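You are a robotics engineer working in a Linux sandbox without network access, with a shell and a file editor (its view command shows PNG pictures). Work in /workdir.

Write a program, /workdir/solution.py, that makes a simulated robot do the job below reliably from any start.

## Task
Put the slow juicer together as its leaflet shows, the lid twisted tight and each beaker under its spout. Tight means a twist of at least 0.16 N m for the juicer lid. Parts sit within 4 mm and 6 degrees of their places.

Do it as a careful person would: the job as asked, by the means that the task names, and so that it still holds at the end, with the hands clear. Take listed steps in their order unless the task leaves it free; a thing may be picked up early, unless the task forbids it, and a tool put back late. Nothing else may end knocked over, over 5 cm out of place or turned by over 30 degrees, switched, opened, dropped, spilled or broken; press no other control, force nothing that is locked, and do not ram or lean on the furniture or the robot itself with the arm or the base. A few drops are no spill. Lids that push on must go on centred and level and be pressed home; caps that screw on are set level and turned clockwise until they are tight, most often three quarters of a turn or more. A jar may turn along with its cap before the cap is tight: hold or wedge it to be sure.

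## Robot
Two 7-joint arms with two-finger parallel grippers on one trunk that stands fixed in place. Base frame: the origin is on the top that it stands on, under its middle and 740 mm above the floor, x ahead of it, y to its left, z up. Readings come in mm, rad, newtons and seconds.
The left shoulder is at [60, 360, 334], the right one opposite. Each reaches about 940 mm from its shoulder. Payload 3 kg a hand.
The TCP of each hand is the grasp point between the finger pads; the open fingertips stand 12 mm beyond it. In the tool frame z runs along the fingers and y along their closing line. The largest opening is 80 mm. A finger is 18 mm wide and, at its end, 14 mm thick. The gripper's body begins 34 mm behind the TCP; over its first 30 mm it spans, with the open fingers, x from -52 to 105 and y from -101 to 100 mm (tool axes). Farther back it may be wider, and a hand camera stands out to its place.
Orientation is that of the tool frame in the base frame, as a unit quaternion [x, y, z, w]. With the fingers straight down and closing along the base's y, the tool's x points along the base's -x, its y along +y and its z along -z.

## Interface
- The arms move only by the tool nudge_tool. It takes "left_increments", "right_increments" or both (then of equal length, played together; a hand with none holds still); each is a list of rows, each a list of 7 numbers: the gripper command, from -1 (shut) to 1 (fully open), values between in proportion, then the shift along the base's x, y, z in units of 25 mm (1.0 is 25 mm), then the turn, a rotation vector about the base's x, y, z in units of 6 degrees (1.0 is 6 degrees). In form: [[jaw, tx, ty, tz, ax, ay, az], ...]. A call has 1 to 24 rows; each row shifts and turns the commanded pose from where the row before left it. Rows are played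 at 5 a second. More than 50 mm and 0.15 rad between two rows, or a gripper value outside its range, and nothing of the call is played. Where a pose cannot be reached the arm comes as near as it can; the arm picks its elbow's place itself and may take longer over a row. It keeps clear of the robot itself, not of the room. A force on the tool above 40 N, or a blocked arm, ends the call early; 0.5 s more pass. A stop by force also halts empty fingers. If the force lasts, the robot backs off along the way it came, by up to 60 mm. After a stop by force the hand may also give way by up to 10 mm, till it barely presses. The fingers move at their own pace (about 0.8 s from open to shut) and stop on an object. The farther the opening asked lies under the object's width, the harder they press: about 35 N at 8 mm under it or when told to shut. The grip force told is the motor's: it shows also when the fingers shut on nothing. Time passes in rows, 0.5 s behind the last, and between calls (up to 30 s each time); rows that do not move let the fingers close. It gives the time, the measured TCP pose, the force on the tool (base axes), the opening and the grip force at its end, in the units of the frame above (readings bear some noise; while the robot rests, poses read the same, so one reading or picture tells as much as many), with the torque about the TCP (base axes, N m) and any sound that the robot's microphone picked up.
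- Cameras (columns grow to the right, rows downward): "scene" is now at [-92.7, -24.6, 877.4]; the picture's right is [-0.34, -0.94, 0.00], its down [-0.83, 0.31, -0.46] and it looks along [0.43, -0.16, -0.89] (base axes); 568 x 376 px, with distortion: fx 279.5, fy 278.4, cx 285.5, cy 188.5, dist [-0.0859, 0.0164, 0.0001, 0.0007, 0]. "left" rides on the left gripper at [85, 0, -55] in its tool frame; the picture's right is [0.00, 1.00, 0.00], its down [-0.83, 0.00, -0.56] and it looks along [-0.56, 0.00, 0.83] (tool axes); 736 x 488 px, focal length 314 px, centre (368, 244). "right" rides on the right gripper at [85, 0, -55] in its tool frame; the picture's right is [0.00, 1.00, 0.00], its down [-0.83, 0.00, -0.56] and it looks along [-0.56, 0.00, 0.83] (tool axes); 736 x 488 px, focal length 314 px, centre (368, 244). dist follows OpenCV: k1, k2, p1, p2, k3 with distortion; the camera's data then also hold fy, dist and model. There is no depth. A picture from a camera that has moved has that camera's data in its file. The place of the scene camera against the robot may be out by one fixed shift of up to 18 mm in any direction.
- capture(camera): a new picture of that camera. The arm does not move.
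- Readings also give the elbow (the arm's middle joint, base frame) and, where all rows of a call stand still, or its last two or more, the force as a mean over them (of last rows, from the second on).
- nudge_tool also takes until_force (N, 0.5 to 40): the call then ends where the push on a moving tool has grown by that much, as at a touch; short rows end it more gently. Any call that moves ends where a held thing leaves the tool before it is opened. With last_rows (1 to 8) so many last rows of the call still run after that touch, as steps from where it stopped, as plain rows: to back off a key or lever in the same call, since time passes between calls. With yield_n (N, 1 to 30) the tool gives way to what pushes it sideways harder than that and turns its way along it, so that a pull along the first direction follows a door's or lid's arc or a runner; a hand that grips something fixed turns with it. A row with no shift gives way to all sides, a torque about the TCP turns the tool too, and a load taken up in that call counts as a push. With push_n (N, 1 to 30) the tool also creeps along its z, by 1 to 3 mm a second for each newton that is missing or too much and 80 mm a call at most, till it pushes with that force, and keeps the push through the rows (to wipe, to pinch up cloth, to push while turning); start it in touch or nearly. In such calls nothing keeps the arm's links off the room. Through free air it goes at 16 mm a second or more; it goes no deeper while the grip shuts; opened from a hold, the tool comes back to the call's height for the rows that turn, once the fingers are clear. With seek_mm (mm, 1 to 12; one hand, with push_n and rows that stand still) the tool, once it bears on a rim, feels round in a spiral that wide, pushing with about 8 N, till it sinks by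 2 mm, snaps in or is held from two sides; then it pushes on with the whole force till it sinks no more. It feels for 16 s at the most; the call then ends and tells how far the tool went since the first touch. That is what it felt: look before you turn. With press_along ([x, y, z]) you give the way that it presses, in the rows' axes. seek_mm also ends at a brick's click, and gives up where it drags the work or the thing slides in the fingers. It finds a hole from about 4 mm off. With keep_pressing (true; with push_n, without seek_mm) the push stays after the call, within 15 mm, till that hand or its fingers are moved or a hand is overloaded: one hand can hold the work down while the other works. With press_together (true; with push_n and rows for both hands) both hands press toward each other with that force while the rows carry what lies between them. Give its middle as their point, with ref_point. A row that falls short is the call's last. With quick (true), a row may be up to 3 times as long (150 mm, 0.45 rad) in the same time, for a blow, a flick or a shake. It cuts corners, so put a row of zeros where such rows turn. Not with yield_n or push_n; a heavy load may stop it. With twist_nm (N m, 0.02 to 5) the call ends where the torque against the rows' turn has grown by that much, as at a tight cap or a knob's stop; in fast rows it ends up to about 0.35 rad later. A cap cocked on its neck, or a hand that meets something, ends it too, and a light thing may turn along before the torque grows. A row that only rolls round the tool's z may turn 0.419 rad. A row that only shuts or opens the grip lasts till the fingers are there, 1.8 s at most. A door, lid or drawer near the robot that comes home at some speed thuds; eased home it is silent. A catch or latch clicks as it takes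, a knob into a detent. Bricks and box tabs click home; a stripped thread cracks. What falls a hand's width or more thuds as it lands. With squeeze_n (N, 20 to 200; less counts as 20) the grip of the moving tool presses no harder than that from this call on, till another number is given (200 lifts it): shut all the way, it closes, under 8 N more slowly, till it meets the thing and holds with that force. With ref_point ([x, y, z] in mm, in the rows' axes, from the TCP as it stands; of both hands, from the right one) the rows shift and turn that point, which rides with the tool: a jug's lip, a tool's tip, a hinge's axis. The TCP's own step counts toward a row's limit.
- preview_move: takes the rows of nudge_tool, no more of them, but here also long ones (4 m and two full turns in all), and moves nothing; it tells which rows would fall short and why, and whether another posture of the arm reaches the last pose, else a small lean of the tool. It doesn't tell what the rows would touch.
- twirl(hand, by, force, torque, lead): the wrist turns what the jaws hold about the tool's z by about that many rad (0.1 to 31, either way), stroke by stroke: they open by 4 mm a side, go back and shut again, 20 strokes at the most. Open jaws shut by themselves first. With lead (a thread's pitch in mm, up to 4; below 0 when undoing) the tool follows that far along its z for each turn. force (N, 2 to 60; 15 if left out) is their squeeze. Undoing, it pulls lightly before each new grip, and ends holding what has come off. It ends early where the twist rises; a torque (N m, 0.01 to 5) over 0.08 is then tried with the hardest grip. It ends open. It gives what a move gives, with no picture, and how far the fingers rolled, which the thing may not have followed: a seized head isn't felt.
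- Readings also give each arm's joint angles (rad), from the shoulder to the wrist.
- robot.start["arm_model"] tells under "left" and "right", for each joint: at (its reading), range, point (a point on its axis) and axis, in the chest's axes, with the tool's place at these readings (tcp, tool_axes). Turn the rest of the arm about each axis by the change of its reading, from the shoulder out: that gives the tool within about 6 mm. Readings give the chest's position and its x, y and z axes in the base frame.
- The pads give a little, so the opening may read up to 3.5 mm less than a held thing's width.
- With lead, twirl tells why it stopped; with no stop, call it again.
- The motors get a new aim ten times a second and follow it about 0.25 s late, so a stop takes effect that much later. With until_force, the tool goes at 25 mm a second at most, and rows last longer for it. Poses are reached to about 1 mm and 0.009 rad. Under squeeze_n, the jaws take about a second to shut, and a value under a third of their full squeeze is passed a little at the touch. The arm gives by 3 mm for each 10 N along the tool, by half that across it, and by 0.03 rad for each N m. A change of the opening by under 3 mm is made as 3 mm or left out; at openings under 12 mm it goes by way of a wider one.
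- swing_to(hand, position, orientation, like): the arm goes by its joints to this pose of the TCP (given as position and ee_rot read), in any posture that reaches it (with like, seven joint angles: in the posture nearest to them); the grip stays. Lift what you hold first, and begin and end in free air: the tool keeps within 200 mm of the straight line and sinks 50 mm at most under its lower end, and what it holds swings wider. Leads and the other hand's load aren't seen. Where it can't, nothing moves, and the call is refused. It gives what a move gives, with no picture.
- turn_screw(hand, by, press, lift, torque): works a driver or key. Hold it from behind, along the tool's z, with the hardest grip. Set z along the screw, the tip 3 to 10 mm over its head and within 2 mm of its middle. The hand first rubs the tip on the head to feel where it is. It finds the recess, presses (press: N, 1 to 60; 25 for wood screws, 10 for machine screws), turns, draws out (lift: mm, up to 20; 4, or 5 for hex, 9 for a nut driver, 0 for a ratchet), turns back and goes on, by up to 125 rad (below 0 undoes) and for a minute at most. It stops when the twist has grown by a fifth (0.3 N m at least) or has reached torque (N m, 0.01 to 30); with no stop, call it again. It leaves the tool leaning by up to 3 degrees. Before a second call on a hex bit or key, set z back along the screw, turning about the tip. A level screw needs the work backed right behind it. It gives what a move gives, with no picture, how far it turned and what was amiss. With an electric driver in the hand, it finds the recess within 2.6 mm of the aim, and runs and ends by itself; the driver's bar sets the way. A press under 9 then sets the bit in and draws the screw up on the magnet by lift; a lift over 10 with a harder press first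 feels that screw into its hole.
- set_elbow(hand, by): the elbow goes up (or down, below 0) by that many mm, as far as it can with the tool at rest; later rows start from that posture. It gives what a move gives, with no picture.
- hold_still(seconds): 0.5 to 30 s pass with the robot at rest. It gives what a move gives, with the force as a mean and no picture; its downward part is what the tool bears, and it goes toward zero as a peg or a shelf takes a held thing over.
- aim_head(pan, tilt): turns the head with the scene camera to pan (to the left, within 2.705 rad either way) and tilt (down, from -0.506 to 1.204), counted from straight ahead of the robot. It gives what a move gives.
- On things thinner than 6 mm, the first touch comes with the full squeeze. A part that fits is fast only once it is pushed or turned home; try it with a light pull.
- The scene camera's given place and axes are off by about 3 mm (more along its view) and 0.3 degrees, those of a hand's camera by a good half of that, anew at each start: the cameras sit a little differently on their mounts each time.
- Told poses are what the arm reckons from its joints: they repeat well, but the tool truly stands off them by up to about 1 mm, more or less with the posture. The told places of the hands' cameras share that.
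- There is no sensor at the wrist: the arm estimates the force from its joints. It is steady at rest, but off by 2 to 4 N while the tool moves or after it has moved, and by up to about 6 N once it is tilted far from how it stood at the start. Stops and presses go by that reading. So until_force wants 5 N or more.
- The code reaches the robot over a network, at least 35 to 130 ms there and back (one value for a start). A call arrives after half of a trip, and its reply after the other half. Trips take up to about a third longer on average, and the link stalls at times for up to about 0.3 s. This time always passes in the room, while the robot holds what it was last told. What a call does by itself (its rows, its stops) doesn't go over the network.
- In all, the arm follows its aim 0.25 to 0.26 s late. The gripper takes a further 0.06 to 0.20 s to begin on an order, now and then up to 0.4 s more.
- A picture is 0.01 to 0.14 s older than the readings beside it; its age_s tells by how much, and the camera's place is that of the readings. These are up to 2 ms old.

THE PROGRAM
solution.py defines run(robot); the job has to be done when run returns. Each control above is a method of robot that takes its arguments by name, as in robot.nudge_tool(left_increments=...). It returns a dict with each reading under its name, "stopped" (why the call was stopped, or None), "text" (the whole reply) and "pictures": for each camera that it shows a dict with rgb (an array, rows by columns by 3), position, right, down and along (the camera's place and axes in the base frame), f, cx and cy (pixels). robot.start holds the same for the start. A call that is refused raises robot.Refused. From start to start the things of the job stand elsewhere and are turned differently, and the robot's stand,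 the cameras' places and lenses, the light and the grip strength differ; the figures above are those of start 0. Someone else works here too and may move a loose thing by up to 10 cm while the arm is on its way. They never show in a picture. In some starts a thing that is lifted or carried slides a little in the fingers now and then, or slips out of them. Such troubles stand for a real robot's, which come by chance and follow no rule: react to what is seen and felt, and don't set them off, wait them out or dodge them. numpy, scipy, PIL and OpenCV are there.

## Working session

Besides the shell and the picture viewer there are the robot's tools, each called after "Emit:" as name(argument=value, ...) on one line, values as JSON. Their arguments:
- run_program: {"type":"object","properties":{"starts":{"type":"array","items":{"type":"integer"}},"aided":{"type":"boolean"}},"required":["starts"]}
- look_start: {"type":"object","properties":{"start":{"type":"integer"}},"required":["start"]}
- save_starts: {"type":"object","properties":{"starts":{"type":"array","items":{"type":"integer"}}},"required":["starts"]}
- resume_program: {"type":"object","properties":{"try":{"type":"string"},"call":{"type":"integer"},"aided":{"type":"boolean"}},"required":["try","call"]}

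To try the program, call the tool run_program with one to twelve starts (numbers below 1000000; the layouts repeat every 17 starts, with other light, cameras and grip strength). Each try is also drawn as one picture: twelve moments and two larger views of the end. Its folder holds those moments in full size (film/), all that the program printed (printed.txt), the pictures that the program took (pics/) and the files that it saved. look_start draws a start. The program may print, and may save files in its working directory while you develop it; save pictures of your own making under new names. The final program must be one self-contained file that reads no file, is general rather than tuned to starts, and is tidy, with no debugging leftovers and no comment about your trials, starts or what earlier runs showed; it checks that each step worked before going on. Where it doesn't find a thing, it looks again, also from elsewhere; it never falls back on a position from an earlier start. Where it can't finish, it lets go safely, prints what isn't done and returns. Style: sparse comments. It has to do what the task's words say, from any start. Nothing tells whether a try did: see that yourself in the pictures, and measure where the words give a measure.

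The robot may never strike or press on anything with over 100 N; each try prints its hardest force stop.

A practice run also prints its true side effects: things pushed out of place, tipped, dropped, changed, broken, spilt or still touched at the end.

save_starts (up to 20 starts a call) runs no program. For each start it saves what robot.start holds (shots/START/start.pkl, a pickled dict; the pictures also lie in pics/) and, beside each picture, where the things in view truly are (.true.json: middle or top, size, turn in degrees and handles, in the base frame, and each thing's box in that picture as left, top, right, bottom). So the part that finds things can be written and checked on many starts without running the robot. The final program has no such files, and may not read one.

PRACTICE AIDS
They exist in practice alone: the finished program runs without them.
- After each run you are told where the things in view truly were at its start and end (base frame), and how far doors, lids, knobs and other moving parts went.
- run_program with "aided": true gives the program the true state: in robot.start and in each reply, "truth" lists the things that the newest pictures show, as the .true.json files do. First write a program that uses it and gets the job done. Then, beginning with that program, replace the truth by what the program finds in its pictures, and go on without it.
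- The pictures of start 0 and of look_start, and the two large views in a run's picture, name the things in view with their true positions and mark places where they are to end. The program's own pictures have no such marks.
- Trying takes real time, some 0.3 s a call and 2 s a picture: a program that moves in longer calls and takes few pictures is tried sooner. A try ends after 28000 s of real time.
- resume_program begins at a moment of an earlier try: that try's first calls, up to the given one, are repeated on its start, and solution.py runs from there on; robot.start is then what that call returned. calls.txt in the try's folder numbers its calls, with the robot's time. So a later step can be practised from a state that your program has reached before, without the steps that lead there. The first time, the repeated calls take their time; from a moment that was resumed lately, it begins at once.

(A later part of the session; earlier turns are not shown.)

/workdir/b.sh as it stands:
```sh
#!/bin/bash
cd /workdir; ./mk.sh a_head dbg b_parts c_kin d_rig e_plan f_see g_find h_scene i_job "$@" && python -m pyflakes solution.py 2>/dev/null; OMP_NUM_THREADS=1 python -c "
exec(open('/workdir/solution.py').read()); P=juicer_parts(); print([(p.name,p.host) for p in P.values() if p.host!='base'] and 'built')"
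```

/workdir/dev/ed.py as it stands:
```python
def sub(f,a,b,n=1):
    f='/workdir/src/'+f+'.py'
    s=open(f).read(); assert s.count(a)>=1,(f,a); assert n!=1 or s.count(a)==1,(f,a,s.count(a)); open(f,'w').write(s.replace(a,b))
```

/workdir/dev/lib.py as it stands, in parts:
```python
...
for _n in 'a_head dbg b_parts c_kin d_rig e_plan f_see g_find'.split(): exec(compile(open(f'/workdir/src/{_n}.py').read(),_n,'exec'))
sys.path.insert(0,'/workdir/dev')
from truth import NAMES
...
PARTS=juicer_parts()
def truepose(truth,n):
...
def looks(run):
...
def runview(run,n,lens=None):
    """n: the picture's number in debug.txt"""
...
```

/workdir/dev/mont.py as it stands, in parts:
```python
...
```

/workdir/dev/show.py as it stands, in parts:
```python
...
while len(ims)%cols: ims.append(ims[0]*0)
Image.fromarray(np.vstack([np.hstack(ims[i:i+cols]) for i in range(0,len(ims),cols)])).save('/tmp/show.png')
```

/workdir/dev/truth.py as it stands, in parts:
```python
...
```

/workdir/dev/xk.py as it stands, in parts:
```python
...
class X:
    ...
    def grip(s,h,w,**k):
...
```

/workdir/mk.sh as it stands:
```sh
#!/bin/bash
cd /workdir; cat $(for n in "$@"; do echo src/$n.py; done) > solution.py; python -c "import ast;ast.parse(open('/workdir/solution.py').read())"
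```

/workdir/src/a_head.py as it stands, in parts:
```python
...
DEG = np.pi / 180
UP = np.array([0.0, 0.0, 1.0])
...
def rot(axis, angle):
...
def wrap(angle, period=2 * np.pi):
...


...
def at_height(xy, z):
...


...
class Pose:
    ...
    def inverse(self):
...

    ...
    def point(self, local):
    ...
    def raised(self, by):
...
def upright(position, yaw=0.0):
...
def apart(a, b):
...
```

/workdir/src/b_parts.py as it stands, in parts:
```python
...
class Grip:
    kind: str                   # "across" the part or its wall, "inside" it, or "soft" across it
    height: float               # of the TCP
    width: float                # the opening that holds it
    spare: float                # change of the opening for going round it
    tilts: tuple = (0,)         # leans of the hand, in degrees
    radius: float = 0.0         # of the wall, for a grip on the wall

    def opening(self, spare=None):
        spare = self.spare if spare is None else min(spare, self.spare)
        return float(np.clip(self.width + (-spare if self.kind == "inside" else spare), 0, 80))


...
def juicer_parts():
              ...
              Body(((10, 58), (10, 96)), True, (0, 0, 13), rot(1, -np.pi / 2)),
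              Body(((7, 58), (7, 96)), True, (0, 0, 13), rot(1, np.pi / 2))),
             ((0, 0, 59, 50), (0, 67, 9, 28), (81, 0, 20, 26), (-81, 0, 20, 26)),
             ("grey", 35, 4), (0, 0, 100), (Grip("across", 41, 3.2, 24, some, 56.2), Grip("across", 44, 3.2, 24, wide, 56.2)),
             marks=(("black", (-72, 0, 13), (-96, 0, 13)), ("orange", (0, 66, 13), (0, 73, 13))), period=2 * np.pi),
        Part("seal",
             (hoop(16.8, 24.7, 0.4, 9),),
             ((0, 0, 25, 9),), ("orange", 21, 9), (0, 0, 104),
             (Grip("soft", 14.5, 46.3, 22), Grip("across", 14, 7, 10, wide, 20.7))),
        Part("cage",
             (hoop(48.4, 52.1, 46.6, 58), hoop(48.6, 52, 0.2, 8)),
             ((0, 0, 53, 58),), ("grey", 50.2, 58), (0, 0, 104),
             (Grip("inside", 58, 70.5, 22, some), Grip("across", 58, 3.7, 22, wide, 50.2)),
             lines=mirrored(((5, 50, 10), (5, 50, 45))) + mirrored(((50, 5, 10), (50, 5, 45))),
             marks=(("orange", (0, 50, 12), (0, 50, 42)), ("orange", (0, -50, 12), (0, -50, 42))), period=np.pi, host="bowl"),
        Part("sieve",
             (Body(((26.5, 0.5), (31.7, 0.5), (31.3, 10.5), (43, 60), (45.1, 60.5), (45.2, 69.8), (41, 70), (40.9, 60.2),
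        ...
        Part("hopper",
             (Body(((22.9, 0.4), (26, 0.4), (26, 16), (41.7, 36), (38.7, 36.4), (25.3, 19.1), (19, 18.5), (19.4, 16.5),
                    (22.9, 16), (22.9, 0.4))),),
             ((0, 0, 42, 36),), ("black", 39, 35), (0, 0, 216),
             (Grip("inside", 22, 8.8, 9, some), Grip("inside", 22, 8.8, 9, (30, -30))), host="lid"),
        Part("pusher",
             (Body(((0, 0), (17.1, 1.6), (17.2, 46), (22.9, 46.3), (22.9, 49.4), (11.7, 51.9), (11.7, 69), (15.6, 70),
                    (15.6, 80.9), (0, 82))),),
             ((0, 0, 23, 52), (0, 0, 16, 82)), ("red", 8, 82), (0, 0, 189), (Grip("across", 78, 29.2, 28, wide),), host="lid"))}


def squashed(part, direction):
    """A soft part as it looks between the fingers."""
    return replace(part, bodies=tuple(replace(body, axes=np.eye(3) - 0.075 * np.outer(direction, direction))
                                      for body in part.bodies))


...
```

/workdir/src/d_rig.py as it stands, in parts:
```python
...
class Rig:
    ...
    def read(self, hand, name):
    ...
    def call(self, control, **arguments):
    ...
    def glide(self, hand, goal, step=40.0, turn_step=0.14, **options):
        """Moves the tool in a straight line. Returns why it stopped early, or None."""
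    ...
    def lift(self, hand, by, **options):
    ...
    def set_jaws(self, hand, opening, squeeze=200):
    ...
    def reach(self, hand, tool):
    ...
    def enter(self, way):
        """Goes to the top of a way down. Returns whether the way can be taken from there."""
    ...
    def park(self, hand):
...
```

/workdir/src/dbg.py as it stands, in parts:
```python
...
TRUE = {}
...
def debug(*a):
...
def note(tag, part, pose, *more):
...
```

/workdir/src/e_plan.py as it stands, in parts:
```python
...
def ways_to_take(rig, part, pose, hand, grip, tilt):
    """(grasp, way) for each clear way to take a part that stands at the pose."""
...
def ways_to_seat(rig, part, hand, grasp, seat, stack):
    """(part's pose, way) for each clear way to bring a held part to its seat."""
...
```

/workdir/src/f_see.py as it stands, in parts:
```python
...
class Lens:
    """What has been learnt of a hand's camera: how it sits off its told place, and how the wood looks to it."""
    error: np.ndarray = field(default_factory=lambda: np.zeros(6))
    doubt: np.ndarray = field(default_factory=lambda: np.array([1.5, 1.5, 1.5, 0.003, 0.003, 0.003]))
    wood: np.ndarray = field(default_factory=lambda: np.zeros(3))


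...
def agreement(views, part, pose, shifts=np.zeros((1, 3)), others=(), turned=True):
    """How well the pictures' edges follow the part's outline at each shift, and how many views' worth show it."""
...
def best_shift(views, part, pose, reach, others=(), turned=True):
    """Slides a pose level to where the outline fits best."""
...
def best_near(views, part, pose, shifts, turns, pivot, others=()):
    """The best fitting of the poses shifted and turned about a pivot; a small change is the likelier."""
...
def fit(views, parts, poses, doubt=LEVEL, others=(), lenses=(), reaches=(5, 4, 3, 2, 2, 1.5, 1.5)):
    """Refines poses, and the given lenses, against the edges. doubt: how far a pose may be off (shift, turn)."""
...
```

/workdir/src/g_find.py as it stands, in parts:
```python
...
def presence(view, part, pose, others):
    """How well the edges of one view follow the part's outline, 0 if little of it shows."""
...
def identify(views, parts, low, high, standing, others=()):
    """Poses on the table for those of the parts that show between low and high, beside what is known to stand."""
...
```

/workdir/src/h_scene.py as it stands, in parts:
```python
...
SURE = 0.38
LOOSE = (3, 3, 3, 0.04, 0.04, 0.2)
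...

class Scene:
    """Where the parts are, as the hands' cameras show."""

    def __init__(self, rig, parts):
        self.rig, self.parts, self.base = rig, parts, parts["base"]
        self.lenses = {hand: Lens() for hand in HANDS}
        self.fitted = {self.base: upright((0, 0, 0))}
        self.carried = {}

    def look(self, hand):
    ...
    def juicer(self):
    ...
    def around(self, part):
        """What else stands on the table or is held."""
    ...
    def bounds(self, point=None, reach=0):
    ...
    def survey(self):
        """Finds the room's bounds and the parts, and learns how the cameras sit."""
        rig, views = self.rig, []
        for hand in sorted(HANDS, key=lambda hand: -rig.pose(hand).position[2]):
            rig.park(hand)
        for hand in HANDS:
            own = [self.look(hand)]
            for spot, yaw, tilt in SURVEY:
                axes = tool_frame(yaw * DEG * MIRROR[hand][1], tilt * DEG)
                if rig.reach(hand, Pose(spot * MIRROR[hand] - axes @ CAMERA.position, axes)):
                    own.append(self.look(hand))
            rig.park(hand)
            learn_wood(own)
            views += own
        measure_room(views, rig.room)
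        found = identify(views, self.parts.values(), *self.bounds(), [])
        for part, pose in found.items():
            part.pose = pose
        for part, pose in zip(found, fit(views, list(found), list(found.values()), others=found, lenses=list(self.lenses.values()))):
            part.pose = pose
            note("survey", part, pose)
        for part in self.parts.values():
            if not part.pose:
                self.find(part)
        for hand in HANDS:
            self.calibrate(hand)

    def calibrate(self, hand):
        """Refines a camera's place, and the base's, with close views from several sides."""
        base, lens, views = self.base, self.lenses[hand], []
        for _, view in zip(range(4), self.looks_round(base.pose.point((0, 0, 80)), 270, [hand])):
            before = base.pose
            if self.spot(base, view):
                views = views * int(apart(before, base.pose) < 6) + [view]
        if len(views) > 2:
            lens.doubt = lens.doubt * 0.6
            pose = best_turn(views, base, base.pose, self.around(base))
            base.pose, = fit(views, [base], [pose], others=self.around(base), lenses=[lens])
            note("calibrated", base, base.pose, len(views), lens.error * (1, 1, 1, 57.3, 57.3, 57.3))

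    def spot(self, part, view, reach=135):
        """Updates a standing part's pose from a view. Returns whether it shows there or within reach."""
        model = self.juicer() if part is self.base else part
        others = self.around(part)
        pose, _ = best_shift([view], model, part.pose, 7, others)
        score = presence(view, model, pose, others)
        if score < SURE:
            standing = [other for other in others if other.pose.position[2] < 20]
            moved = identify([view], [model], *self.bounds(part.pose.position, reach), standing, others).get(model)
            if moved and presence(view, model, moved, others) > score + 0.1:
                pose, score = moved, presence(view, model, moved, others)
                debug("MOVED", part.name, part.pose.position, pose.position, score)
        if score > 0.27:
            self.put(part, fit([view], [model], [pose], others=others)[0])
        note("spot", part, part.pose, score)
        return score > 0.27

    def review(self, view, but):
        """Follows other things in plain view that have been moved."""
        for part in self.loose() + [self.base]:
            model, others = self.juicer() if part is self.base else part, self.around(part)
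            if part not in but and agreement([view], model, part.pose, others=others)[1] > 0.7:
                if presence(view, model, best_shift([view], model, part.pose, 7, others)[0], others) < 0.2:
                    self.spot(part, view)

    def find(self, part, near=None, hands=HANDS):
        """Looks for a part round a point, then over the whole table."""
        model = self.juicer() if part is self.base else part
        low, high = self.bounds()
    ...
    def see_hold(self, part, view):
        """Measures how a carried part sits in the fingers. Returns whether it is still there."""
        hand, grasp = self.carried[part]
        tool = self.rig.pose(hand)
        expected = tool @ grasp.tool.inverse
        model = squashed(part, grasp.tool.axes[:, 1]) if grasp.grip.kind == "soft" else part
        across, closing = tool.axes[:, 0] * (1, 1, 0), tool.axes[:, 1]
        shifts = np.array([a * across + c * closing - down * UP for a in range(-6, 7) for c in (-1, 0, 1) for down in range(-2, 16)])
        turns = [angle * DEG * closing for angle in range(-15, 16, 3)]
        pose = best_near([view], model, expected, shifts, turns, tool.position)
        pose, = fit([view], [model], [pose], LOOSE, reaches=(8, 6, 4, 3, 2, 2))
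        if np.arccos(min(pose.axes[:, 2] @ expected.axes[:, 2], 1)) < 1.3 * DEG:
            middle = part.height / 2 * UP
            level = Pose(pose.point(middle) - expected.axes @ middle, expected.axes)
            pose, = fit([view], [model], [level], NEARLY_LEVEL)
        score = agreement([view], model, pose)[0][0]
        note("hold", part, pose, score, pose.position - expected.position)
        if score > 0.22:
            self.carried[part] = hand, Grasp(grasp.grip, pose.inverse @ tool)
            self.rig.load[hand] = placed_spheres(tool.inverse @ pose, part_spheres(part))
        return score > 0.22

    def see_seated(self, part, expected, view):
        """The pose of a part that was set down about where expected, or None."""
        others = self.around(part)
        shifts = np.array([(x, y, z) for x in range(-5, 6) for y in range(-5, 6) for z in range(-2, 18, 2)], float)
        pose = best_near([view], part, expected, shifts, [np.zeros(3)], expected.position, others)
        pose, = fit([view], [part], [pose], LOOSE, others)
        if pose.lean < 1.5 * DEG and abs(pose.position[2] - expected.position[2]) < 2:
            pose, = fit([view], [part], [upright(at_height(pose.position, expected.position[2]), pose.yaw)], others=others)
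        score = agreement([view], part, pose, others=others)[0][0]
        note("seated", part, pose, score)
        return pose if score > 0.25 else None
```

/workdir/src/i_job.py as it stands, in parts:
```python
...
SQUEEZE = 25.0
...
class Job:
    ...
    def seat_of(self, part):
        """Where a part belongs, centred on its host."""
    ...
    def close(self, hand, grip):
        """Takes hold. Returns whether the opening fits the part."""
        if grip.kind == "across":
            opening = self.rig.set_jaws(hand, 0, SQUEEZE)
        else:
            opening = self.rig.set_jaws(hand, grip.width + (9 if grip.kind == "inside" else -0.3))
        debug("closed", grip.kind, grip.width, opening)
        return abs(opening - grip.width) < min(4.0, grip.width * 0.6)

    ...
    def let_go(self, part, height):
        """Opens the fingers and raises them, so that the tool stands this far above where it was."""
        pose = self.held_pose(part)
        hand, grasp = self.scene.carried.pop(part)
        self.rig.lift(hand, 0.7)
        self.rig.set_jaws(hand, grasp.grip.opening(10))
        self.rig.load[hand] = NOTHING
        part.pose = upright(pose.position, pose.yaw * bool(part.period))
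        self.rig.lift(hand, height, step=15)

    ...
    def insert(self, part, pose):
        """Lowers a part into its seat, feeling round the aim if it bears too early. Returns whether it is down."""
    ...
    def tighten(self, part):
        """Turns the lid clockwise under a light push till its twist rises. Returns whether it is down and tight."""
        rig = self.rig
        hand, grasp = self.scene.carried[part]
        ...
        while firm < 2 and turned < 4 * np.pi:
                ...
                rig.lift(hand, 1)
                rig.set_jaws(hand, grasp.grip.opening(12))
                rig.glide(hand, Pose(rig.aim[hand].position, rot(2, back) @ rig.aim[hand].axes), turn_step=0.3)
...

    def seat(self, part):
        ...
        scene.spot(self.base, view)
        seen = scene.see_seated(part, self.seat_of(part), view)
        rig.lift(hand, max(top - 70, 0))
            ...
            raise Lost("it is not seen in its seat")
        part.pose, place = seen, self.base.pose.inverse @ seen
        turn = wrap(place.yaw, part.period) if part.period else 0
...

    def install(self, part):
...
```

Emit:
run_program(starts=[2], aided=true)

```text
start 2: the program ran to its end; ended at 388 s after 253 calls; force stops 1, the hardest at 40 N; side effects: none; picture: runs/036_start2/film.png
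truly, at the start (base frame, mm): juicer base middle [459.0, -40.0, 67.0], turned 6.0 degrees; juice beaker middle [415.0, 419.0, 38.0], turned -35.0 degrees; foam strainer middle [373.0, 517.0, 12.0], turned -100.0 degrees; pulp beaker middle [263.0, 415.0, 40.0], turned 73.0 degrees; shaft seal middle [233.0, -9.0, 5.0], turned -20.0 degrees; wiper cage middle [95.0, 192.0, 29.0], turned 27.0 degrees; pusher middle [336.0, -419.0, 41.0], turned 116.0 degrees; sieve cone middle [229.0, -293.0, 35.0], turned -88.0 degrees; auger middle [185.0, -159.0, 37.0], turned 167.0 degrees; juicing bowl middle [413.0, 199.0, 25.0], turned -111.0 degrees; hopper middle [458.0, -464.0, 18.0], turned -12.0 degrees; juicer lid middle [517.0, -274.0, 46.0], turned 125.0 degrees; juicer leaflet middle [636.0, 285.0, 133.0], turned -90.0 degrees
truly, at the end (base frame, mm): juicer base middle [459.0, -40.0, 67.0], turned 6.0 degrees; juice beaker middle [415.0, 419.0, 38.0], turned -35.0 degrees; foam strainer middle [373.0, 517.0, 12.0], turned -100.0 degrees; pulp beaker middle [263.0, 415.0, 40.0], turned 73.0 degrees; shaft seal middle [232.0, -9.0, 5.0], turned -30.0 degrees; wiper cage middle [95.0, 192.0, 29.0], turned 27.0 degrees; pusher middle [336.0, -419.0, 41.0], turned 116.0 degrees; sieve cone middle [229.0, -293.0, 35.0], turned -88.0 degrees; auger middle [185.0, -159.0, 37.0], turned 167.0 degrees; juicing bowl middle [413.0, 199.0, 25.0], turned -111.0 degrees; juicer lid middle [517.0, -274.0, 46.0], turned 125.0 degrees
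2.5 46 touch z 12.4 f 0.5 True z 14.8 opening 46.2 46.5 force 0.9 1.0 [(1.4, 0), (0.7, 0)]
0.5 46 touch z 12.5 f 1.6 True z 12.7 opening 44.1 44.1 force 1.8 1.4 [(0.9, 0), (0.2, 0)]
0.5 44 touch z 12.6 f 0.1 True z 12.7 opening 42.3 44.4 force 2.9 2.0 [(0.5, 0), (1.0, 0)]
0.5 42 touch z 12.5 f 1.6 True z 12.8 opening 40.9 40.9 force 3.0 2.6 [(0.8, 0), (0.5, 0)]
2.5 44 touch z 12.5 f -0.1 True z 14.6 opening 44.4 44.4 force 1.8 1.2 [(0.9, 0), (0.0, 0)]
0.5 46 touch z 12.7 f 0.4 True z 12.6 opening 46.5 46.2 force 1.6 0.0 [(1.3, 0), (40.0, 0)]
0.5 44 touch z 12.6 f 1.1 True z 12.8 opening 44.8 44.8 force 2.9 0.0 [(2.0, 0), (39.7, 0)]
0.5 40 touch z 12.3 f 0.7 True z 12.6 opening 40.2 40.2 force 2.6 2.5 [(0.7, 0), (0.3, 0)]
```

```bash
cd /workdir && cat > src/x_t.py <<'E'

def run(robot):
    job=Job(robot); rig=job.rig; scene=job.scene; scene.survey(); part=job.parts['seal']; h='right'
    np.set_printoptions(precision=1)
    job.install(job.parts['bowl'])
    seat=job.seat_of(part); rig.park('left')
    grasp,way=ways_to_take(rig,part,part.pose,h,part.grips[0],0)[0]
    rig.set_jaws(h,68); rig.enter(way); scene.spot(part,scene.look(h)); tool=part.pose@grasp.tool
    rig.glide(h,tool.raised(-1.7),step=8); rig.set_jaws(h,40); rig.lift(h,140,step=10)
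    pose,put=ways_to_seat(rig,part,h,grasp,seat,list(scene.fitted))[0]; rig.enter(put)
    rig.glide(h,put.tool.raised(45),step=10); scene.spot(job.base,scene.look(h)); tool=job.seat_of(part)@(seat.inverse@pose)@grasp.tool
    for op in (40,43,36,30,43,40,36,43,40,36):
        st=rig.glide(h,tool.raised(-4),step=3,until_force=6); z=rig.pose(h).position[2]; f=rig.read(h,'force'); scene.look(h); s1=TRUE['seal']
        rig.set_jaws(h,60); scene.look(h); s2=TRUE['seal']
        print('  down z %.1f'%z,f,bool(st),'held',s1.position-seat.position,s1.tilt,'free',s2.position-seat.position,s2.tilt)
        rig.glide(h,tool.raised(-1.7),step=3,until_force=6)
        o=rig.set_jaws(h,op); gf=rig.read(h,'grasp_force'); z1=rig.pose(h).position[2]; rig.lift(h,45,step=10); res=[]
        for k in range(2):
            v=scene.look(h); res.append((round(float(rig.pose(h).position[2]-TRUE['seal'].position[2]-z1+104.5),1),TRUE['seal'].tilt))
            if k==0:
                for _ in range(2): rig.lift(h,40); rig.lift(h,-40)
                rig.call('hold_still',seconds=15)
        print(op,'opening %.1f force %.1f %.1f'%(o,gf,rig.read(h,'grasp_force')),res)
        if res[1][0]>20: rig.set_jaws(h,60)
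E
./b.sh x_t
```

```text
built
```

Emit:
run_program(starts=[2], aided=true)

```text
start 2: the program ran to its end; ended at 443 s after 249 calls; force stops 0; side effects: none; picture: runs/037_start2/film.png
truly, at the start (base frame, mm): juicer base middle [459.0, -40.0, 67.0], turned 6.0 degrees; juice beaker middle [415.0, 419.0, 38.0], turned -35.0 degrees; foam strainer middle [373.0, 517.0, 12.0], turned -100.0 degrees; pulp beaker middle [263.0, 415.0, 40.0], turned 73.0 degrees; shaft seal middle [233.0, -9.0, 5.0], turned -20.0 degrees; wiper cage middle [95.0, 192.0, 29.0], turned 27.0 degrees; pusher middle [336.0, -419.0, 41.0], turned 116.0 degrees; sieve cone middle [229.0, -293.0, 35.0], turned -88.0 degrees; auger middle [185.0, -159.0, 37.0], turned 167.0 degrees; juicing bowl middle [413.0, 199.0, 25.0], turned -111.0 degrees; hopper middle [458.0, -464.0, 18.0], turned -12.0 degrees; juicer lid middle [517.0, -274.0, 46.0], turned 125.0 degrees; juicer leaflet middle [636.0, 285.0, 133.0], turned -90.0 degrees
truly, at the end (base frame, mm): juicer base middle [459.0, -40.0, 67.0], turned 6.0 degrees; juice beaker middle [415.0, 419.0, 38.0], turned -35.0 degrees; foam strainer middle [373.0, 517.0, 12.0], turned -100.0 degrees; pulp beaker middle [263.0, 415.0, 40.0], turned 73.0 degrees; shaft seal middle [458.0, -40.0, 109.0], turned -99.0 degrees; wiper cage middle [95.0, 192.0, 29.0], turned 27.0 degrees; pusher middle [336.0, -419.0, 41.0], turned 116.0 degrees; sieve cone middle [229.0, -293.0, 35.0], turned -88.0 degrees; auger middle [185.0, -159.0, 37.0], turned 167.0 degrees; juicing bowl middle [457.0, -32.0, 125.0], turned 6.0 degrees; hopper middle [458.0, -464.0, 18.0], turned -12.0 degrees; juicer lid middle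 [517.0, -274.0, 46.0], turned 125.0 degrees; juicer leaflet middle [636.0, 285.0, 133.0], turned -90.0 degrees
  down z 116.8 [0.4 0.7 4.6] False held [-1.1  0.   0.5] 0 free [-1.1 -1.   0.5] 0
40 opening 49.0 force 27.8 4.1 [(2.7, 1), (3.0, 1)]
  down z 119.4 [-0.2  0.7  2.9] True held [-2.1 -1.   0.5] 0 free [-1.1 -1.   0.5] 0
43 opening 48.6 force 19.7 1.8 [(2.7, 0), (2.3, 0)]
  down z 121.1 [-0.6  0.9  2.1] True held [-0.1  0.   0.5] 0 free [-0.1 -1.   0.5] 0
36 opening 47.9 force 32.0 4.8 [(1.7, 0), (2.1, 0)]
  down z 122.7 [-1.4  1.4  1.4] True held [-1.1  0.   0.5] 0 free [-1.1 -1.   0.5] 0
30 opening 47.9 force 31.9 7.7 [(1.7, 0), (1.7, 0)]
  down z 141.6 [-1.2  1.   1.9] True held [-0.1 -2.   5.5] 14 free [-1.1  0.   0.5] 0
43 opening 42.7 force 0.0 0.1 [(45.2, 0), (45.1, 0)]
  down z 128.8 [-1.3  1.6  3.5] True held [-2.1 -1.   0.5] 0 free [-2.1 -1.   0.5] 0
40 opening 39.9 force 0.0 0.0 [(45.4, 0), (45.2, 0)]
  down z 128.9 [-1.   0.6  1.2] True held [-2.1 -1.   0.5] 0 free [-2.1 -1.   0.5] 0
36 opening 35.7 force 0.0 0.0 [(44.4, 0), (44.7, 0)]
  down z 128.9 [-1.3  1.   1.2] True held [-1.1 -1.   0.5] 0 free [-1.1 -1.   0.5] 0
43 opening 43.4 force 0.0 0.0 [(45.5, 0), (45.0, 0)]
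  down z 129.5 [0.4 1.3 1.5] True held [-2.1 -1.   0.5] 0 free [-2.1 -1.   0.5] 0
40 opening 40.2 force 0.0 0.1 [(45.4, 0), (44.4, 0)]
  down z 129.1 [0.3 0.8 1.2] True held [-1.1 -1.   0.5] 0 free [-2.1 -1.   0.5] 0
36 opening 35.7 force 0.0 0.1 [(44.5, 0), (44.9, 0)]
```

```bash
cd /workdir && cat > /tmp/q.py <<'E'
import sys; sys.path.insert(0,'/workdir/dev')
from lib import *
from PIL import Image
np.set_printoptions(precision=1,suppress=True)
run='036_start2'; L=looks(run); P=PARTS['seal']; import re
err=[l for l in open(f'runs/{run}/debug.txt') if 'calibrated' in l][1]; e=np.array(re.findall(r'\[([^\]]*)\]',err)[-1].split(),float)*(1,1,1,DEG,DEG,DEG); ims=[]
for n,l in enumerate(L,1):
    op=l['state']['right_opening']
    if l['hand']=='right' and op<48 and truepose(l['truth'],'seal').position[2]>20:
        v=runview(run,n); v.lens.error=e; T=truepose(l['truth'],'seal'); T=upright(T.position); c=v.tool.axes[:,1]; out=[]
        for t in (1,1.03,1.06):
          for ds in (0,1,2):
            s=(op-ds)/49.4
            M=replace(P,bodies=tuple(replace(b,axes=np.diag([t,t,1])-(t-s)*np.outer(c,c)) for b in P.bodies))
            p,=fit([v],[M],[T],(3,3,3,.04,.04,.2),reaches=(8,6,4,3,2,2)); out.append((round(agreement([v],M,p)[0][0],2),t,ds,(p.position-T.position)@v.tool.axes))
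        print(n,op,max(out,key=lambda o:o[0]),out[1]); ims.append(v.raw[230:420,268:468])
Image.fromarray(np.hstack(ims[-7:])).save('/tmp/show.png')
E
python3 /tmp/q.py | sed 's/np.float64//g;s/array//g'
```

```text
21 46.2 ((0.62), 1, 0, ([-0.5, -0.2, -0.1])) ((0.58), 1, 1, ([-0. , -0.1, -0.5]))
22 46.2 ((0.63), 1, 0, ([-0.7,  0.2,  0.1])) ((0.59), 1, 1, ([-0.3,  0.2, -0.2]))
26 44.1 ((0.59), 1, 0, ([-0.3, -0. ,  0.5])) ((0.56), 1, 1, ([ 0. , -0. ,  0.3]))
27 44.1 ((0.6), 1, 0, ([ 0.1, -0.2,  0. ])) ((0.56), 1, 1, ([ 0.1, -0.1, -0.1]))
31 44.4 ((0.59), 1, 0, ([-0.6,  0.2,  0.2])) ((0.57), 1, 1, ([-0. ,  0.2, -0.2]))
32 44.4 ((0.6), 1, 0, ([-0.6,  0.4,  0.3])) ((0.58), 1, 1, ([ 0. ,  0.4, -0.1]))
36 40.9 ((0.6), 1, 0, ([-0.6,  0.1, -1. ])) ((0.56), 1, 1, ([-0. ,  0.2, -1.4]))
37 40.9 ((0.59), 1, 0, ([ 0. ,  0. , -0.1])) ((0.55), 1, 1, ([ 0.6,  0. , -0.6]))
41 44.1 ((0.6), 1, 0, ([-0.1, -0.1,  0.1])) ((0.55), 1, 1, ([ 0.5, -0. , -0.4]))
42 44.1 ((0.6), 1, 0, ([-0.4, -0.2, -0. ])) ((0.56), 1, 1, ([ 0.3, -0.1, -0.6]))
46 46.2 ((0.61), 1, 0, ([-0.5, -0.1, -0.3])) ((0.55), 1, 1, ([ 0.1, -0. , -0.8]))
51 44.8 ((0.57), 1, 0, ([-0.3,  0.1, -0.2])) ((0.53), 1, 1, ([ 0.5,  0.2, -0.8]))
56 40.2 ((0.55), 1, 0, ([ 0.4,  0.7, -0.1])) ((0.49), 1, 1, ([ 0.8,  0.6, -0.5]))
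57 40.2 ((0.57), 1, 0, ([ 0.1,  0.4, -0.3])) ((0.5), 1, 1, ([ 0.8,  0.4, -0.8]))
```

View /tmp/show.png

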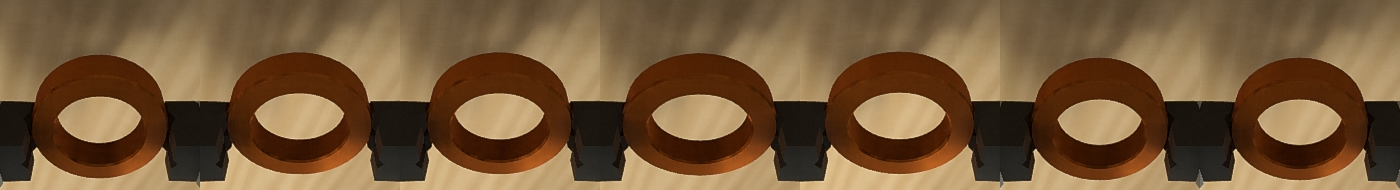

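```bash
cd /workdir && python3 - <<'E'
exec(open('/workdir/dev/ed.py').read())
sub('b_parts','''def squashed(part, direction):
    """A soft part as it looks between the fingers."""
    return replace(part, bodies=tuple(replace(body, axes=np.eye(3) - 0.075 * np.outer(direction, direction))
                                      for body in part.bodies))''','''def squashed(part, direction, share):
    """A soft part as it looks between the fingers."""
    axes = np.eye(3) - (1 - share) * np.outer(direction, direction)
    return replace(part, bodies=tuple(replace(body, axes=axes) for body in part.bodies))''')
sub('h_scene','''        model = squashed(part, grasp.tool.axes[:, 1]) if grasp.grip.kind == "soft" else part
''','''        model = part
        if grasp.grip.kind == "soft":
            model = squashed(part, grasp.tool.axes[:, 1], self.rig.read(hand, "opening") / grasp.grip.width)
''')
sub('b_parts','Grip("soft", 14.5, 46.3, 22)','Grip("soft", 13.5, 49.4, 19, release=6)')
sub('b_parts','''    radius: float = 0.0         # of the wall, for a grip on the wall

    def opening(self, spare=None):
        spare = self.spare if spare is None else min(spare, self.spare)
''','''    radius: float = 0.0         # of the wall, for a grip on the wall
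    release: float = 10.0       # change of the opening for letting go

    def opening(self, releasing=False):
        spare = min(self.release, self.spare) if releasing else self.spare
''')
sub('e_plan','grasp.grip.opening(10)','grasp.grip.opening(releasing=True)',2)
sub('i_job','grasp.grip.opening(10)','grasp.grip.opening(releasing=True)')
sub('i_job','grasp.grip.opening(12)','grasp.grip.opening(releasing=True)')
sub('i_job','''        if grip.kind == "across":
            opening = self.rig.set_jaws(hand, 0, SQUEEZE)
        else:
            opening = self.rig.set_jaws(hand, grip.width + (9 if grip.kind == "inside" else -0.3))
        debug("closed", grip.kind, grip.width, opening)
        return abs(opening - grip.width) < min(4.0, grip.width * 0.6)''','''        if grip.kind == "soft":
            self.rig.set_jaws(hand, grip.width - 8)
            debug("closed", grip.kind, grip.width, self.rig.read(hand, "opening"), self.rig.read(hand, "grasp_force"))
            return self.rig.read(hand, "grasp_force") > 0.5
        opening = self.rig.set_jaws(hand, 0, SQUEEZE) if grip.kind == "across" else self.rig.set_jaws(hand, grip.width + 9)
        debug("closed", grip.kind, grip.width, opening)
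        return abs(opening - grip.width) < min(4.0, grip.width * 0.6)''')
sub('b_parts','(0, 0, 189)','(0, 0, 190)')
s=open('src/h_scene.py').read()
a=s.index('    def spot(self'); b=s.index('    def review(self')
s=s[:a]+'''    def spot(self, part, view, reach=135):
        """Updates a standing part's pose from a view. Returns whether it shows there or within reach."""
        if part.pose.position[2] > 3:
            pose = self.see_on_juicer(part, part.pose, view)
            part.pose = levelled(part, pose) if pose else part.pose
            return pose is not None
        model = self.juicer() if part is self.base else part
        others = self.around(part)
        pose, _ = best_shift([view], model, part.pose, 7, others)
        score = presence(view, model, pose, others)
        if part is self.base:
            kept, = fit([view], [model], [part.pose], others=others, reaches=(3, 2, 2, 1.5))
            if apart(kept, part.pose) < 3 and presence(view, model, kept, others) > max(score - 0.15, SURE):
                self.put(part, halfway(part.pose, kept))
                note("spot", part, part.pose, score, "kept")
                return True
        if score < SURE:
            standing = [other for other in others if other.pose.position[2] < 20]
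            moved = identify([view], [model], *self.bounds(part.pose.position, reach), standing, others).get(model)
            if moved and presence(view, model, moved, others) > score + 0.1:
                pose, score = moved, presence(view, model, moved, others)
                debug("MOVED", part.name, part.pose.position, pose.position, score)
        if score > 0.27:
            self.put(part, fit([view], [model], [pose], others=others)[0])
        note("spot", part, part.pose, score)
        return score > 0.27

'''+s[b:]
a=s.index('    def see_seated(self')
s=s[:a]+'''    def see_on_juicer(self, part, expected, view):
        """The pose of a part that lies about where expected, maybe cocked, or None."""
        others, middle = self.around(part), expected.point(part.height / 2 * UP)
        shifts = np.array([(x, y, z) for x in range(-6, 7) for y in range(-6, 7) for z in range(-4, 18, 2)], float)
        cocked = [lean * DEG * rot(2, angle * DEG)[0] for lean in (7, 14) for angle in range(0, 360, 45)]
        for turns in ([np.zeros(3)], cocked):
            pose = best_near([view], part, expected, shifts, turns, middle, others)
            pose, = fit([view], [part], [pose], LOOSE, others)
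            if pose.lean < 1.5 * DEG and abs(pose.position[2] - expected.position[2]) < 2:
                pose, = fit([view], [part], [upright(at_height(pose.position, expected.position[2]), pose.yaw)], others=others)
            score = agreement([view], part, pose, others=others)[0][0]
            note("seated", part, pose, score)
            if score > 0.33:
                return pose
        return None
'''
a=s.index('class Scene')
s=s[:a]+'''def halfway(a, b):
    return upright((a.position + b.position) / 2, a.yaw + wrap(b.yaw - a.yaw) / 2)


def levelled(part, pose):
    middle = part.height / 2 * UP
    return upright(pose.point(middle) - middle, pose.yaw * bool(part.period))


'''+s[a:]
s=s.replace('''            if not part.pose:
                self.find(part)''','''            if not part.pose:
                self.find(part)''')
open('src/h_scene.py','w').write(s)
sub('i_job','scene.see_seated(','scene.see_on_juicer(')
sub('i_job','''        part.pose, place = seen, self.base.pose.inverse @ seen''','''        part.pose, place = levelled(part, seen), self.base.pose.inverse @ seen''')
sub('f_see','np.array([1.5, 1.5, 1.5, 0.003','np.array([1.5, 1.5, 2.5, 0.003')
E
./b.sh
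```

```text
built
```

Emit:
run_program(starts=[0,1,3,5,6,7], aided=true)

```text
start 0: the program ran to its end; ended at 809 s after 533 calls; force stops 0; side effects: none; picture: runs/038_start0/film.png
truly, at the start (base frame, mm): juicer base middle [359.0, -185.0, 67.0], turned -90.0 degrees; juice beaker middle [476.0, 270.0, 38.0], turned -67.0 degrees; foam strainer middle [169.0, 264.0, 12.0], turned -3.0 degrees; pulp beaker middle [323.0, 280.0, 40.0], turned 107.0 degrees; shaft seal middle [107.0, -72.0, 5.0], turned 42.0 degrees; wiper cage middle [210.0, 137.0, 29.0], turned -166.0 degrees; sieve cone middle [165.0, -249.0, 35.0], turned -173.0 degrees; juicing bowl middle [383.0, 113.0, 25.0], turned -85.0 degrees; hopper middle [607.0, -465.0, 18.0], turned 50.0 degrees; juicer lid middle [437.0, -428.0, 46.0], turned 122.0 degrees; juicer leaflet middle [636.0, 85.0, 133.0], turned -90.0 degrees
truly, at the end (base frame, mm): juicer base middle [359.0, -185.0, 67.0], turned -90.0 degrees; juice beaker middle [359.0, -290.0, 45.0], turned 113.0 degrees; foam strainer middle [359.0, -291.0, 79.0], turned -143.0 degrees; pulp beaker middle [359.0, -82.0, 47.0], turned -164.0 degrees; shaft seal middle [359.0, -184.0, 109.0], turned -32.0 degrees; wiper cage middle [359.0, -184.0, 133.0], turned 89.0 degrees; pusher middle [358.0, -184.0, 231.0], turned 39.0 degrees; sieve cone middle [359.0, -184.0, 139.0], turned -129.0 degrees; auger middle [359.0, -185.0, 151.0], turned 92.0 degrees; juicing bowl middle [367.0, -184.0, 125.0], turned -91.0 degrees; hopper middle [359.0, -184.0, 234.0], turned 127.0 degrees; juicer lid middle [359.0, -184.0, 186.0], turned 136.0 degrees
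strainer: it has been moved; trying again
seal: it has been moved; trying again
seal: it has been moved; trying again
the juicer is assembled

start 1: the program ran to its end; ended at 676 s after 468 calls; force stops 0; side effects: none; picture: runs/038_start1/film.png
truly, at the start (base frame, mm): juicer base middle [336.0, 35.0, 67.0], turned -177.0 degrees; juice beaker middle [460.0, 499.0, 38.0], turned -50.0 degrees; foam strainer middle [264.0, 245.0, 12.0], turned 75.0 degrees; pulp beaker middle [215.0, 583.0, 40.0], turned -58.0 degrees; shaft seal middle [123.0, 174.0, 5.0], turned -101.0 degrees; pusher middle [385.0, -345.0, 41.0], turned -126.0 degrees; sieve cone middle [256.0, -202.0, 35.0], turned 150.0 degrees; auger middle [292.0, -328.0, 37.0], turned 6.0 degrees; juicing bowl middle [405.0, 254.0, 25.0], turned -85.0 degrees; hopper middle [526.0, -326.0, 18.0], turned -26.0 degrees; juicer lid middle [502.0, -180.0, 46.0], turned -92.0 degrees; juicer leaflet middle [625.0, 322.0, 133.0], turned -88.0 degrees
truly, at the end (base frame, mm): juicer base middle [336.0, 35.0, 67.0], turned -177.0 degrees; juice beaker middle [234.0, 32.0, 45.0], turned -47.0 degrees; foam strainer middle [233.0, 31.0, 79.0], turned -58.0 degrees; pulp beaker middle [438.0, 40.0, 47.0], turned -101.0 degrees; shaft seal middle [337.0, 36.0, 109.0], turned -170.0 degrees; wiper cage middle [337.0, 37.0, 133.0], turned -179.0 degrees; pusher middle [338.0, 35.0, 231.0], turned -78.0 degrees; sieve cone middle [337.0, 37.0, 139.0], turned -88.0 degrees; auger middle [337.0, 35.0, 151.0], turned -57.0 degrees; juicing bowl middle [338.0, 28.0, 125.0], turned -179.0 degrees; hopper middle [337.0, 36.0, 234.0], turned 9.0 degrees; juicer lid middle [338.0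, 36.0, 186.0], turned -152.0 degrees
strainer: it slipped out of the fingers; trying again
the juicer is assembled

start 3: the program ran to its end; ended at 766 s after 519 calls; force stops 1, the hardest at 40 N; side effects: none; picture: runs/038_start3/film.png
truly, at the start (base frame, mm): juicer base middle [220.0, -98.0, 67.0], turned 175.0 degrees; juice beaker middle [133.0, 184.0, 38.0], turned -74.0 degrees; foam strainer middle [221.0, 432.0, 12.0], turned 141.0 degrees; pulp beaker middle [352.0, 330.0, 40.0], turned 91.0 degrees; shaft seal middle [182.0, 73.0, 5.0], turned 82.0 degrees; wiper cage middle [287.0, 230.0, 29.0], turned -90.0 degrees; pusher middle [384.0, -299.0, 41.0], turned -43.0 degrees; sieve cone middle [491.0, -486.0, 35.0], turned 59.0 degrees; auger middle [195.0, -393.0, 37.0], turned -59.0 degrees; juicing bowl middle [437.0, 167.0, 25.0], turned -87.0 degrees; hopper middle [314.0, -484.0, 18.0], turned 147.0 degrees; juicer lid middle [566.0, -187.0, 46.0], turned -130.0 degrees; juicer leaflet middle [629.0, 173.0, 133.0], turned -91.0 degrees
truly, at the end (base frame, mm): juicer base middle [220.0, -98.0, 67.0], turned 175.0 degrees; juice beaker middle [118.0, -89.0, 45.0], turned -50.0 degrees; foam strainer middle [119.0, -90.0, 79.0], turned 164.0 degrees; pulp beaker middle [320.0, -108.0, 47.0], turned -170.0 degrees; shaft seal middle [220.0, -98.0, 109.0], turned -73.0 degrees; wiper cage middle [221.0, -98.0, 133.0], turned 175.0 degrees; pusher middle [221.0, -100.0, 231.0], turned 56.0 degrees; sieve cone middle [220.0, -98.0, 139.0], turned 54.0 degrees; auger middle [220.0, -98.0, 151.0], turned -124.0 degrees; juicing bowl middle [220.0, -107.0, 125.0], turned 173.0 degrees; hopper middle [221.0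, -99.0, 234.0], turned -114.0 degrees; juicer lid middle [221.0, -99.0, 186.0], turned -151.0 degrees
auger: it is not where it was seen; trying again
the juicer is assembled

start 5: the program ran to its end; ended at 718 s after 483 calls; force stops 0; side effects: none; picture: runs/038_start5/film.png
truly, at the start (base frame, mm): juicer base middle [209.0, 66.0, 67.0], turned 92.0 degrees; juice beaker middle [445.0, 549.0, 38.0], turned 173.0 degrees; foam strainer middle [443.0, 188.0, 12.0], turned 83.0 degrees; pulp beaker middle [256.0, 574.0, 40.0], turned 10.0 degrees; shaft seal middle [527.0, -16.0, 5.0], turned 169.0 degrees; wiper cage middle [220.0, 322.0, 29.0], turned -96.0 degrees; pusher middle [518.0, -246.0, 41.0], turned -9.0 degrees; sieve cone middle [334.0, -194.0, 35.0], turned -108.0 degrees; auger middle [625.0, 29.0, 37.0], turned 108.0 degrees; juicing bowl middle [432.0, 367.0, 25.0], turned -86.0 degrees; hopper middle [356.0, -384.0, 18.0], turned -98.0 degrees; juicer lid middle [402.0, 54.0, 46.0], turned -170.0 degrees; juicer leaflet middle [624.0, 312.0, 133.0], turned -90.0 degrees
truly, at the end (base frame, mm): juicer base middle [209.0, 66.0, 67.0], turned 92.0 degrees; juice beaker middle [205.0, 170.0, 45.0], turned -64.0 degrees; foam strainer middle [205.0, 170.0, 79.0], turned -50.0 degrees; pulp beaker middle [215.0, -35.0, 47.0], turned -123.0 degrees; shaft seal middle [208.0, 67.0, 109.0], turned -82.0 degrees; wiper cage middle [208.0, 68.0, 133.0], turned -87.0 degrees; pusher middle [209.0, 65.0, 231.0], turned 39.0 degrees; sieve cone middle [208.0, 67.0, 139.0], turned 59.0 degrees; auger middle [209.0, 67.0, 151.0], turned -148.0 degrees; juicing bowl middle [200.0, 65.0, 125.0], turned 91.0 degrees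; hopper middle [208.0, 66.0, 234.0], turned 90.0 degrees; juicer lid middle [208.0, 66.0, 186.0], turned 101.0 degrees
the juicer is assembled

start 6: the program ran to its end; ended at 583 s after 423 calls; force stops 0; side effects: jc seal is still touched; picture: runs/038_start6/film.png
truly, at the start (base frame, mm): juicer base middle [373.0, -220.0, 67.0], turned 6.0 degrees; juice beaker middle [437.0, 345.0, 38.0], turned -5.0 degrees; foam strainer middle [307.0, 211.0, 12.0], turned -123.0 degrees; pulp beaker middle [282.0, 328.0, 40.0], turned 109.0 degrees; shaft seal middle [96.0, 233.0, 5.0], turned 3.0 degrees; wiper cage middle [238.0, 43.0, 29.0], turned -75.0 degrees; sieve cone middle [300.0, -443.0, 35.0], turned 22.0 degrees; juicing bowl middle [444.0, 82.0, 25.0], turned -95.0 degrees; hopper middle [417.0, -587.0, 18.0], turned 150.0 degrees; juicer lid middle [503.0, -446.0, 46.0], turned -1.0 degrees; juicer leaflet middle [636.0, 85.0, 133.0], turned -90.0 degrees
truly, at the end (base frame, mm): juicer base middle [373.0, -220.0, 67.0], turned 6.0 degrees; juice beaker middle [475.0, -209.0, 45.0], turned -118.0 degrees; foam strainer middle [476.0, -210.0, 79.0], turned -101.0 degrees; pulp beaker middle [272.0, -232.0, 47.0], turned -5.0 degrees; shaft seal middle [393.0, -380.0, 660.0], turned -110.0 degrees; wiper cage middle [238.0, 43.0, 29.0], turned -75.0 degrees; sieve cone middle [300.0, -443.0, 35.0], turned 22.0 degrees; juicing bowl middle [372.0, -213.0, 125.0], turned 5.0 degrees; hopper middle [417.0, -587.0, 18.0], turned 150.0 degrees; juicer lid middle [503.0, -446.0, 46.0], turned -1.0 degrees
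pulp: the base does not stay where it is seen; trying again
bowl: it does not go into its seat; trying again
seal: there is no place to put it down; trying again
seal: there is no place to put it down; trying again
seal: there is no place to put it down; trying again
seal: there is no place to put it down; trying again
seal: there is no place to put it down; trying again
seal: there is no place to put it down; trying again
seal: there is no place to put it down; trying again
seal: there is no place to put it down; trying again
stopped: the seal could not be put in its place
not done: seal, cage, sieve, auger, lid, hopper, pusher

start 7: the program ran to its end; ended at 716 s after 454 calls; force stops 0; side effects: none; picture: runs/038_start7/film.png
truly, at the start (base frame, mm): juicer base middle [351.0, -156.0, 67.0], turned -92.0 degrees; juice beaker middle [465.0, 317.0, 38.0], turned 160.0 degrees; foam strainer middle [212.0, 38.0, 12.0], turned 175.0 degrees; pulp beaker middle [312.0, 317.0, 40.0], turned 153.0 degrees; shaft seal middle [208.0, -79.0, 5.0], turned 8.0 degrees; wiper cage middle [135.0, 160.0, 29.0], turned -1.0 degrees; pusher middle [145.0, -255.0, 41.0], turned -129.0 degrees; auger middle [365.0, -459.0, 37.0], turned -130.0 degrees; juicing bowl middle [416.0, 129.0, 25.0], turned 3.0 degrees; hopper middle [444.0, -562.0, 18.0], turned -99.0 degrees; juicer lid middle [539.0, -276.0, 46.0], turned 102.0 degrees; juicer leaflet middle [636.0, 85.0, 133.0], turned -90.0 degrees
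truly, at the end (base frame, mm): juicer base middle [351.0, -156.0, 67.0], turned -92.0 degrees; juice beaker middle [347.0, -259.0, 45.0], turned -97.0 degrees; foam strainer middle [347.0, -259.0, 79.0], turned 7.0 degrees; pulp beaker middle [354.0, -53.0, 47.0], turned -105.0 degrees; shaft seal middle [351.0, -156.0, 109.0], turned -122.0 degrees; wiper cage middle [135.0, 160.0, 29.0], turned -1.0 degrees; pusher middle [145.0, -255.0, 41.0], turned -129.0 degrees; auger middle [365.0, -459.0, 37.0], turned -130.0 degrees; juicing bowl middle [359.0, -156.0, 125.0], turned -93.0 degrees; hopper middle [444.0, -562.0, 18.0], turned -99.0 degrees; juicer lid middle [539.0, -276.0, 46.0], turned 102.0 degrees
seal: it slipped out of the fingers; trying again
seal: no grip on it is clear; trying again
seal: it is not where it was seen; trying again
seal: it is not where it was seen; trying again
seal: it has been moved; trying again
seal: no grip on it is clear; trying again
seal: it has been moved; trying again
seal: no grip on it is clear; trying again
stopped: the seal could not be put in its place
not done: seal, cage, sieve, auger, lid, hopper, pusher
```

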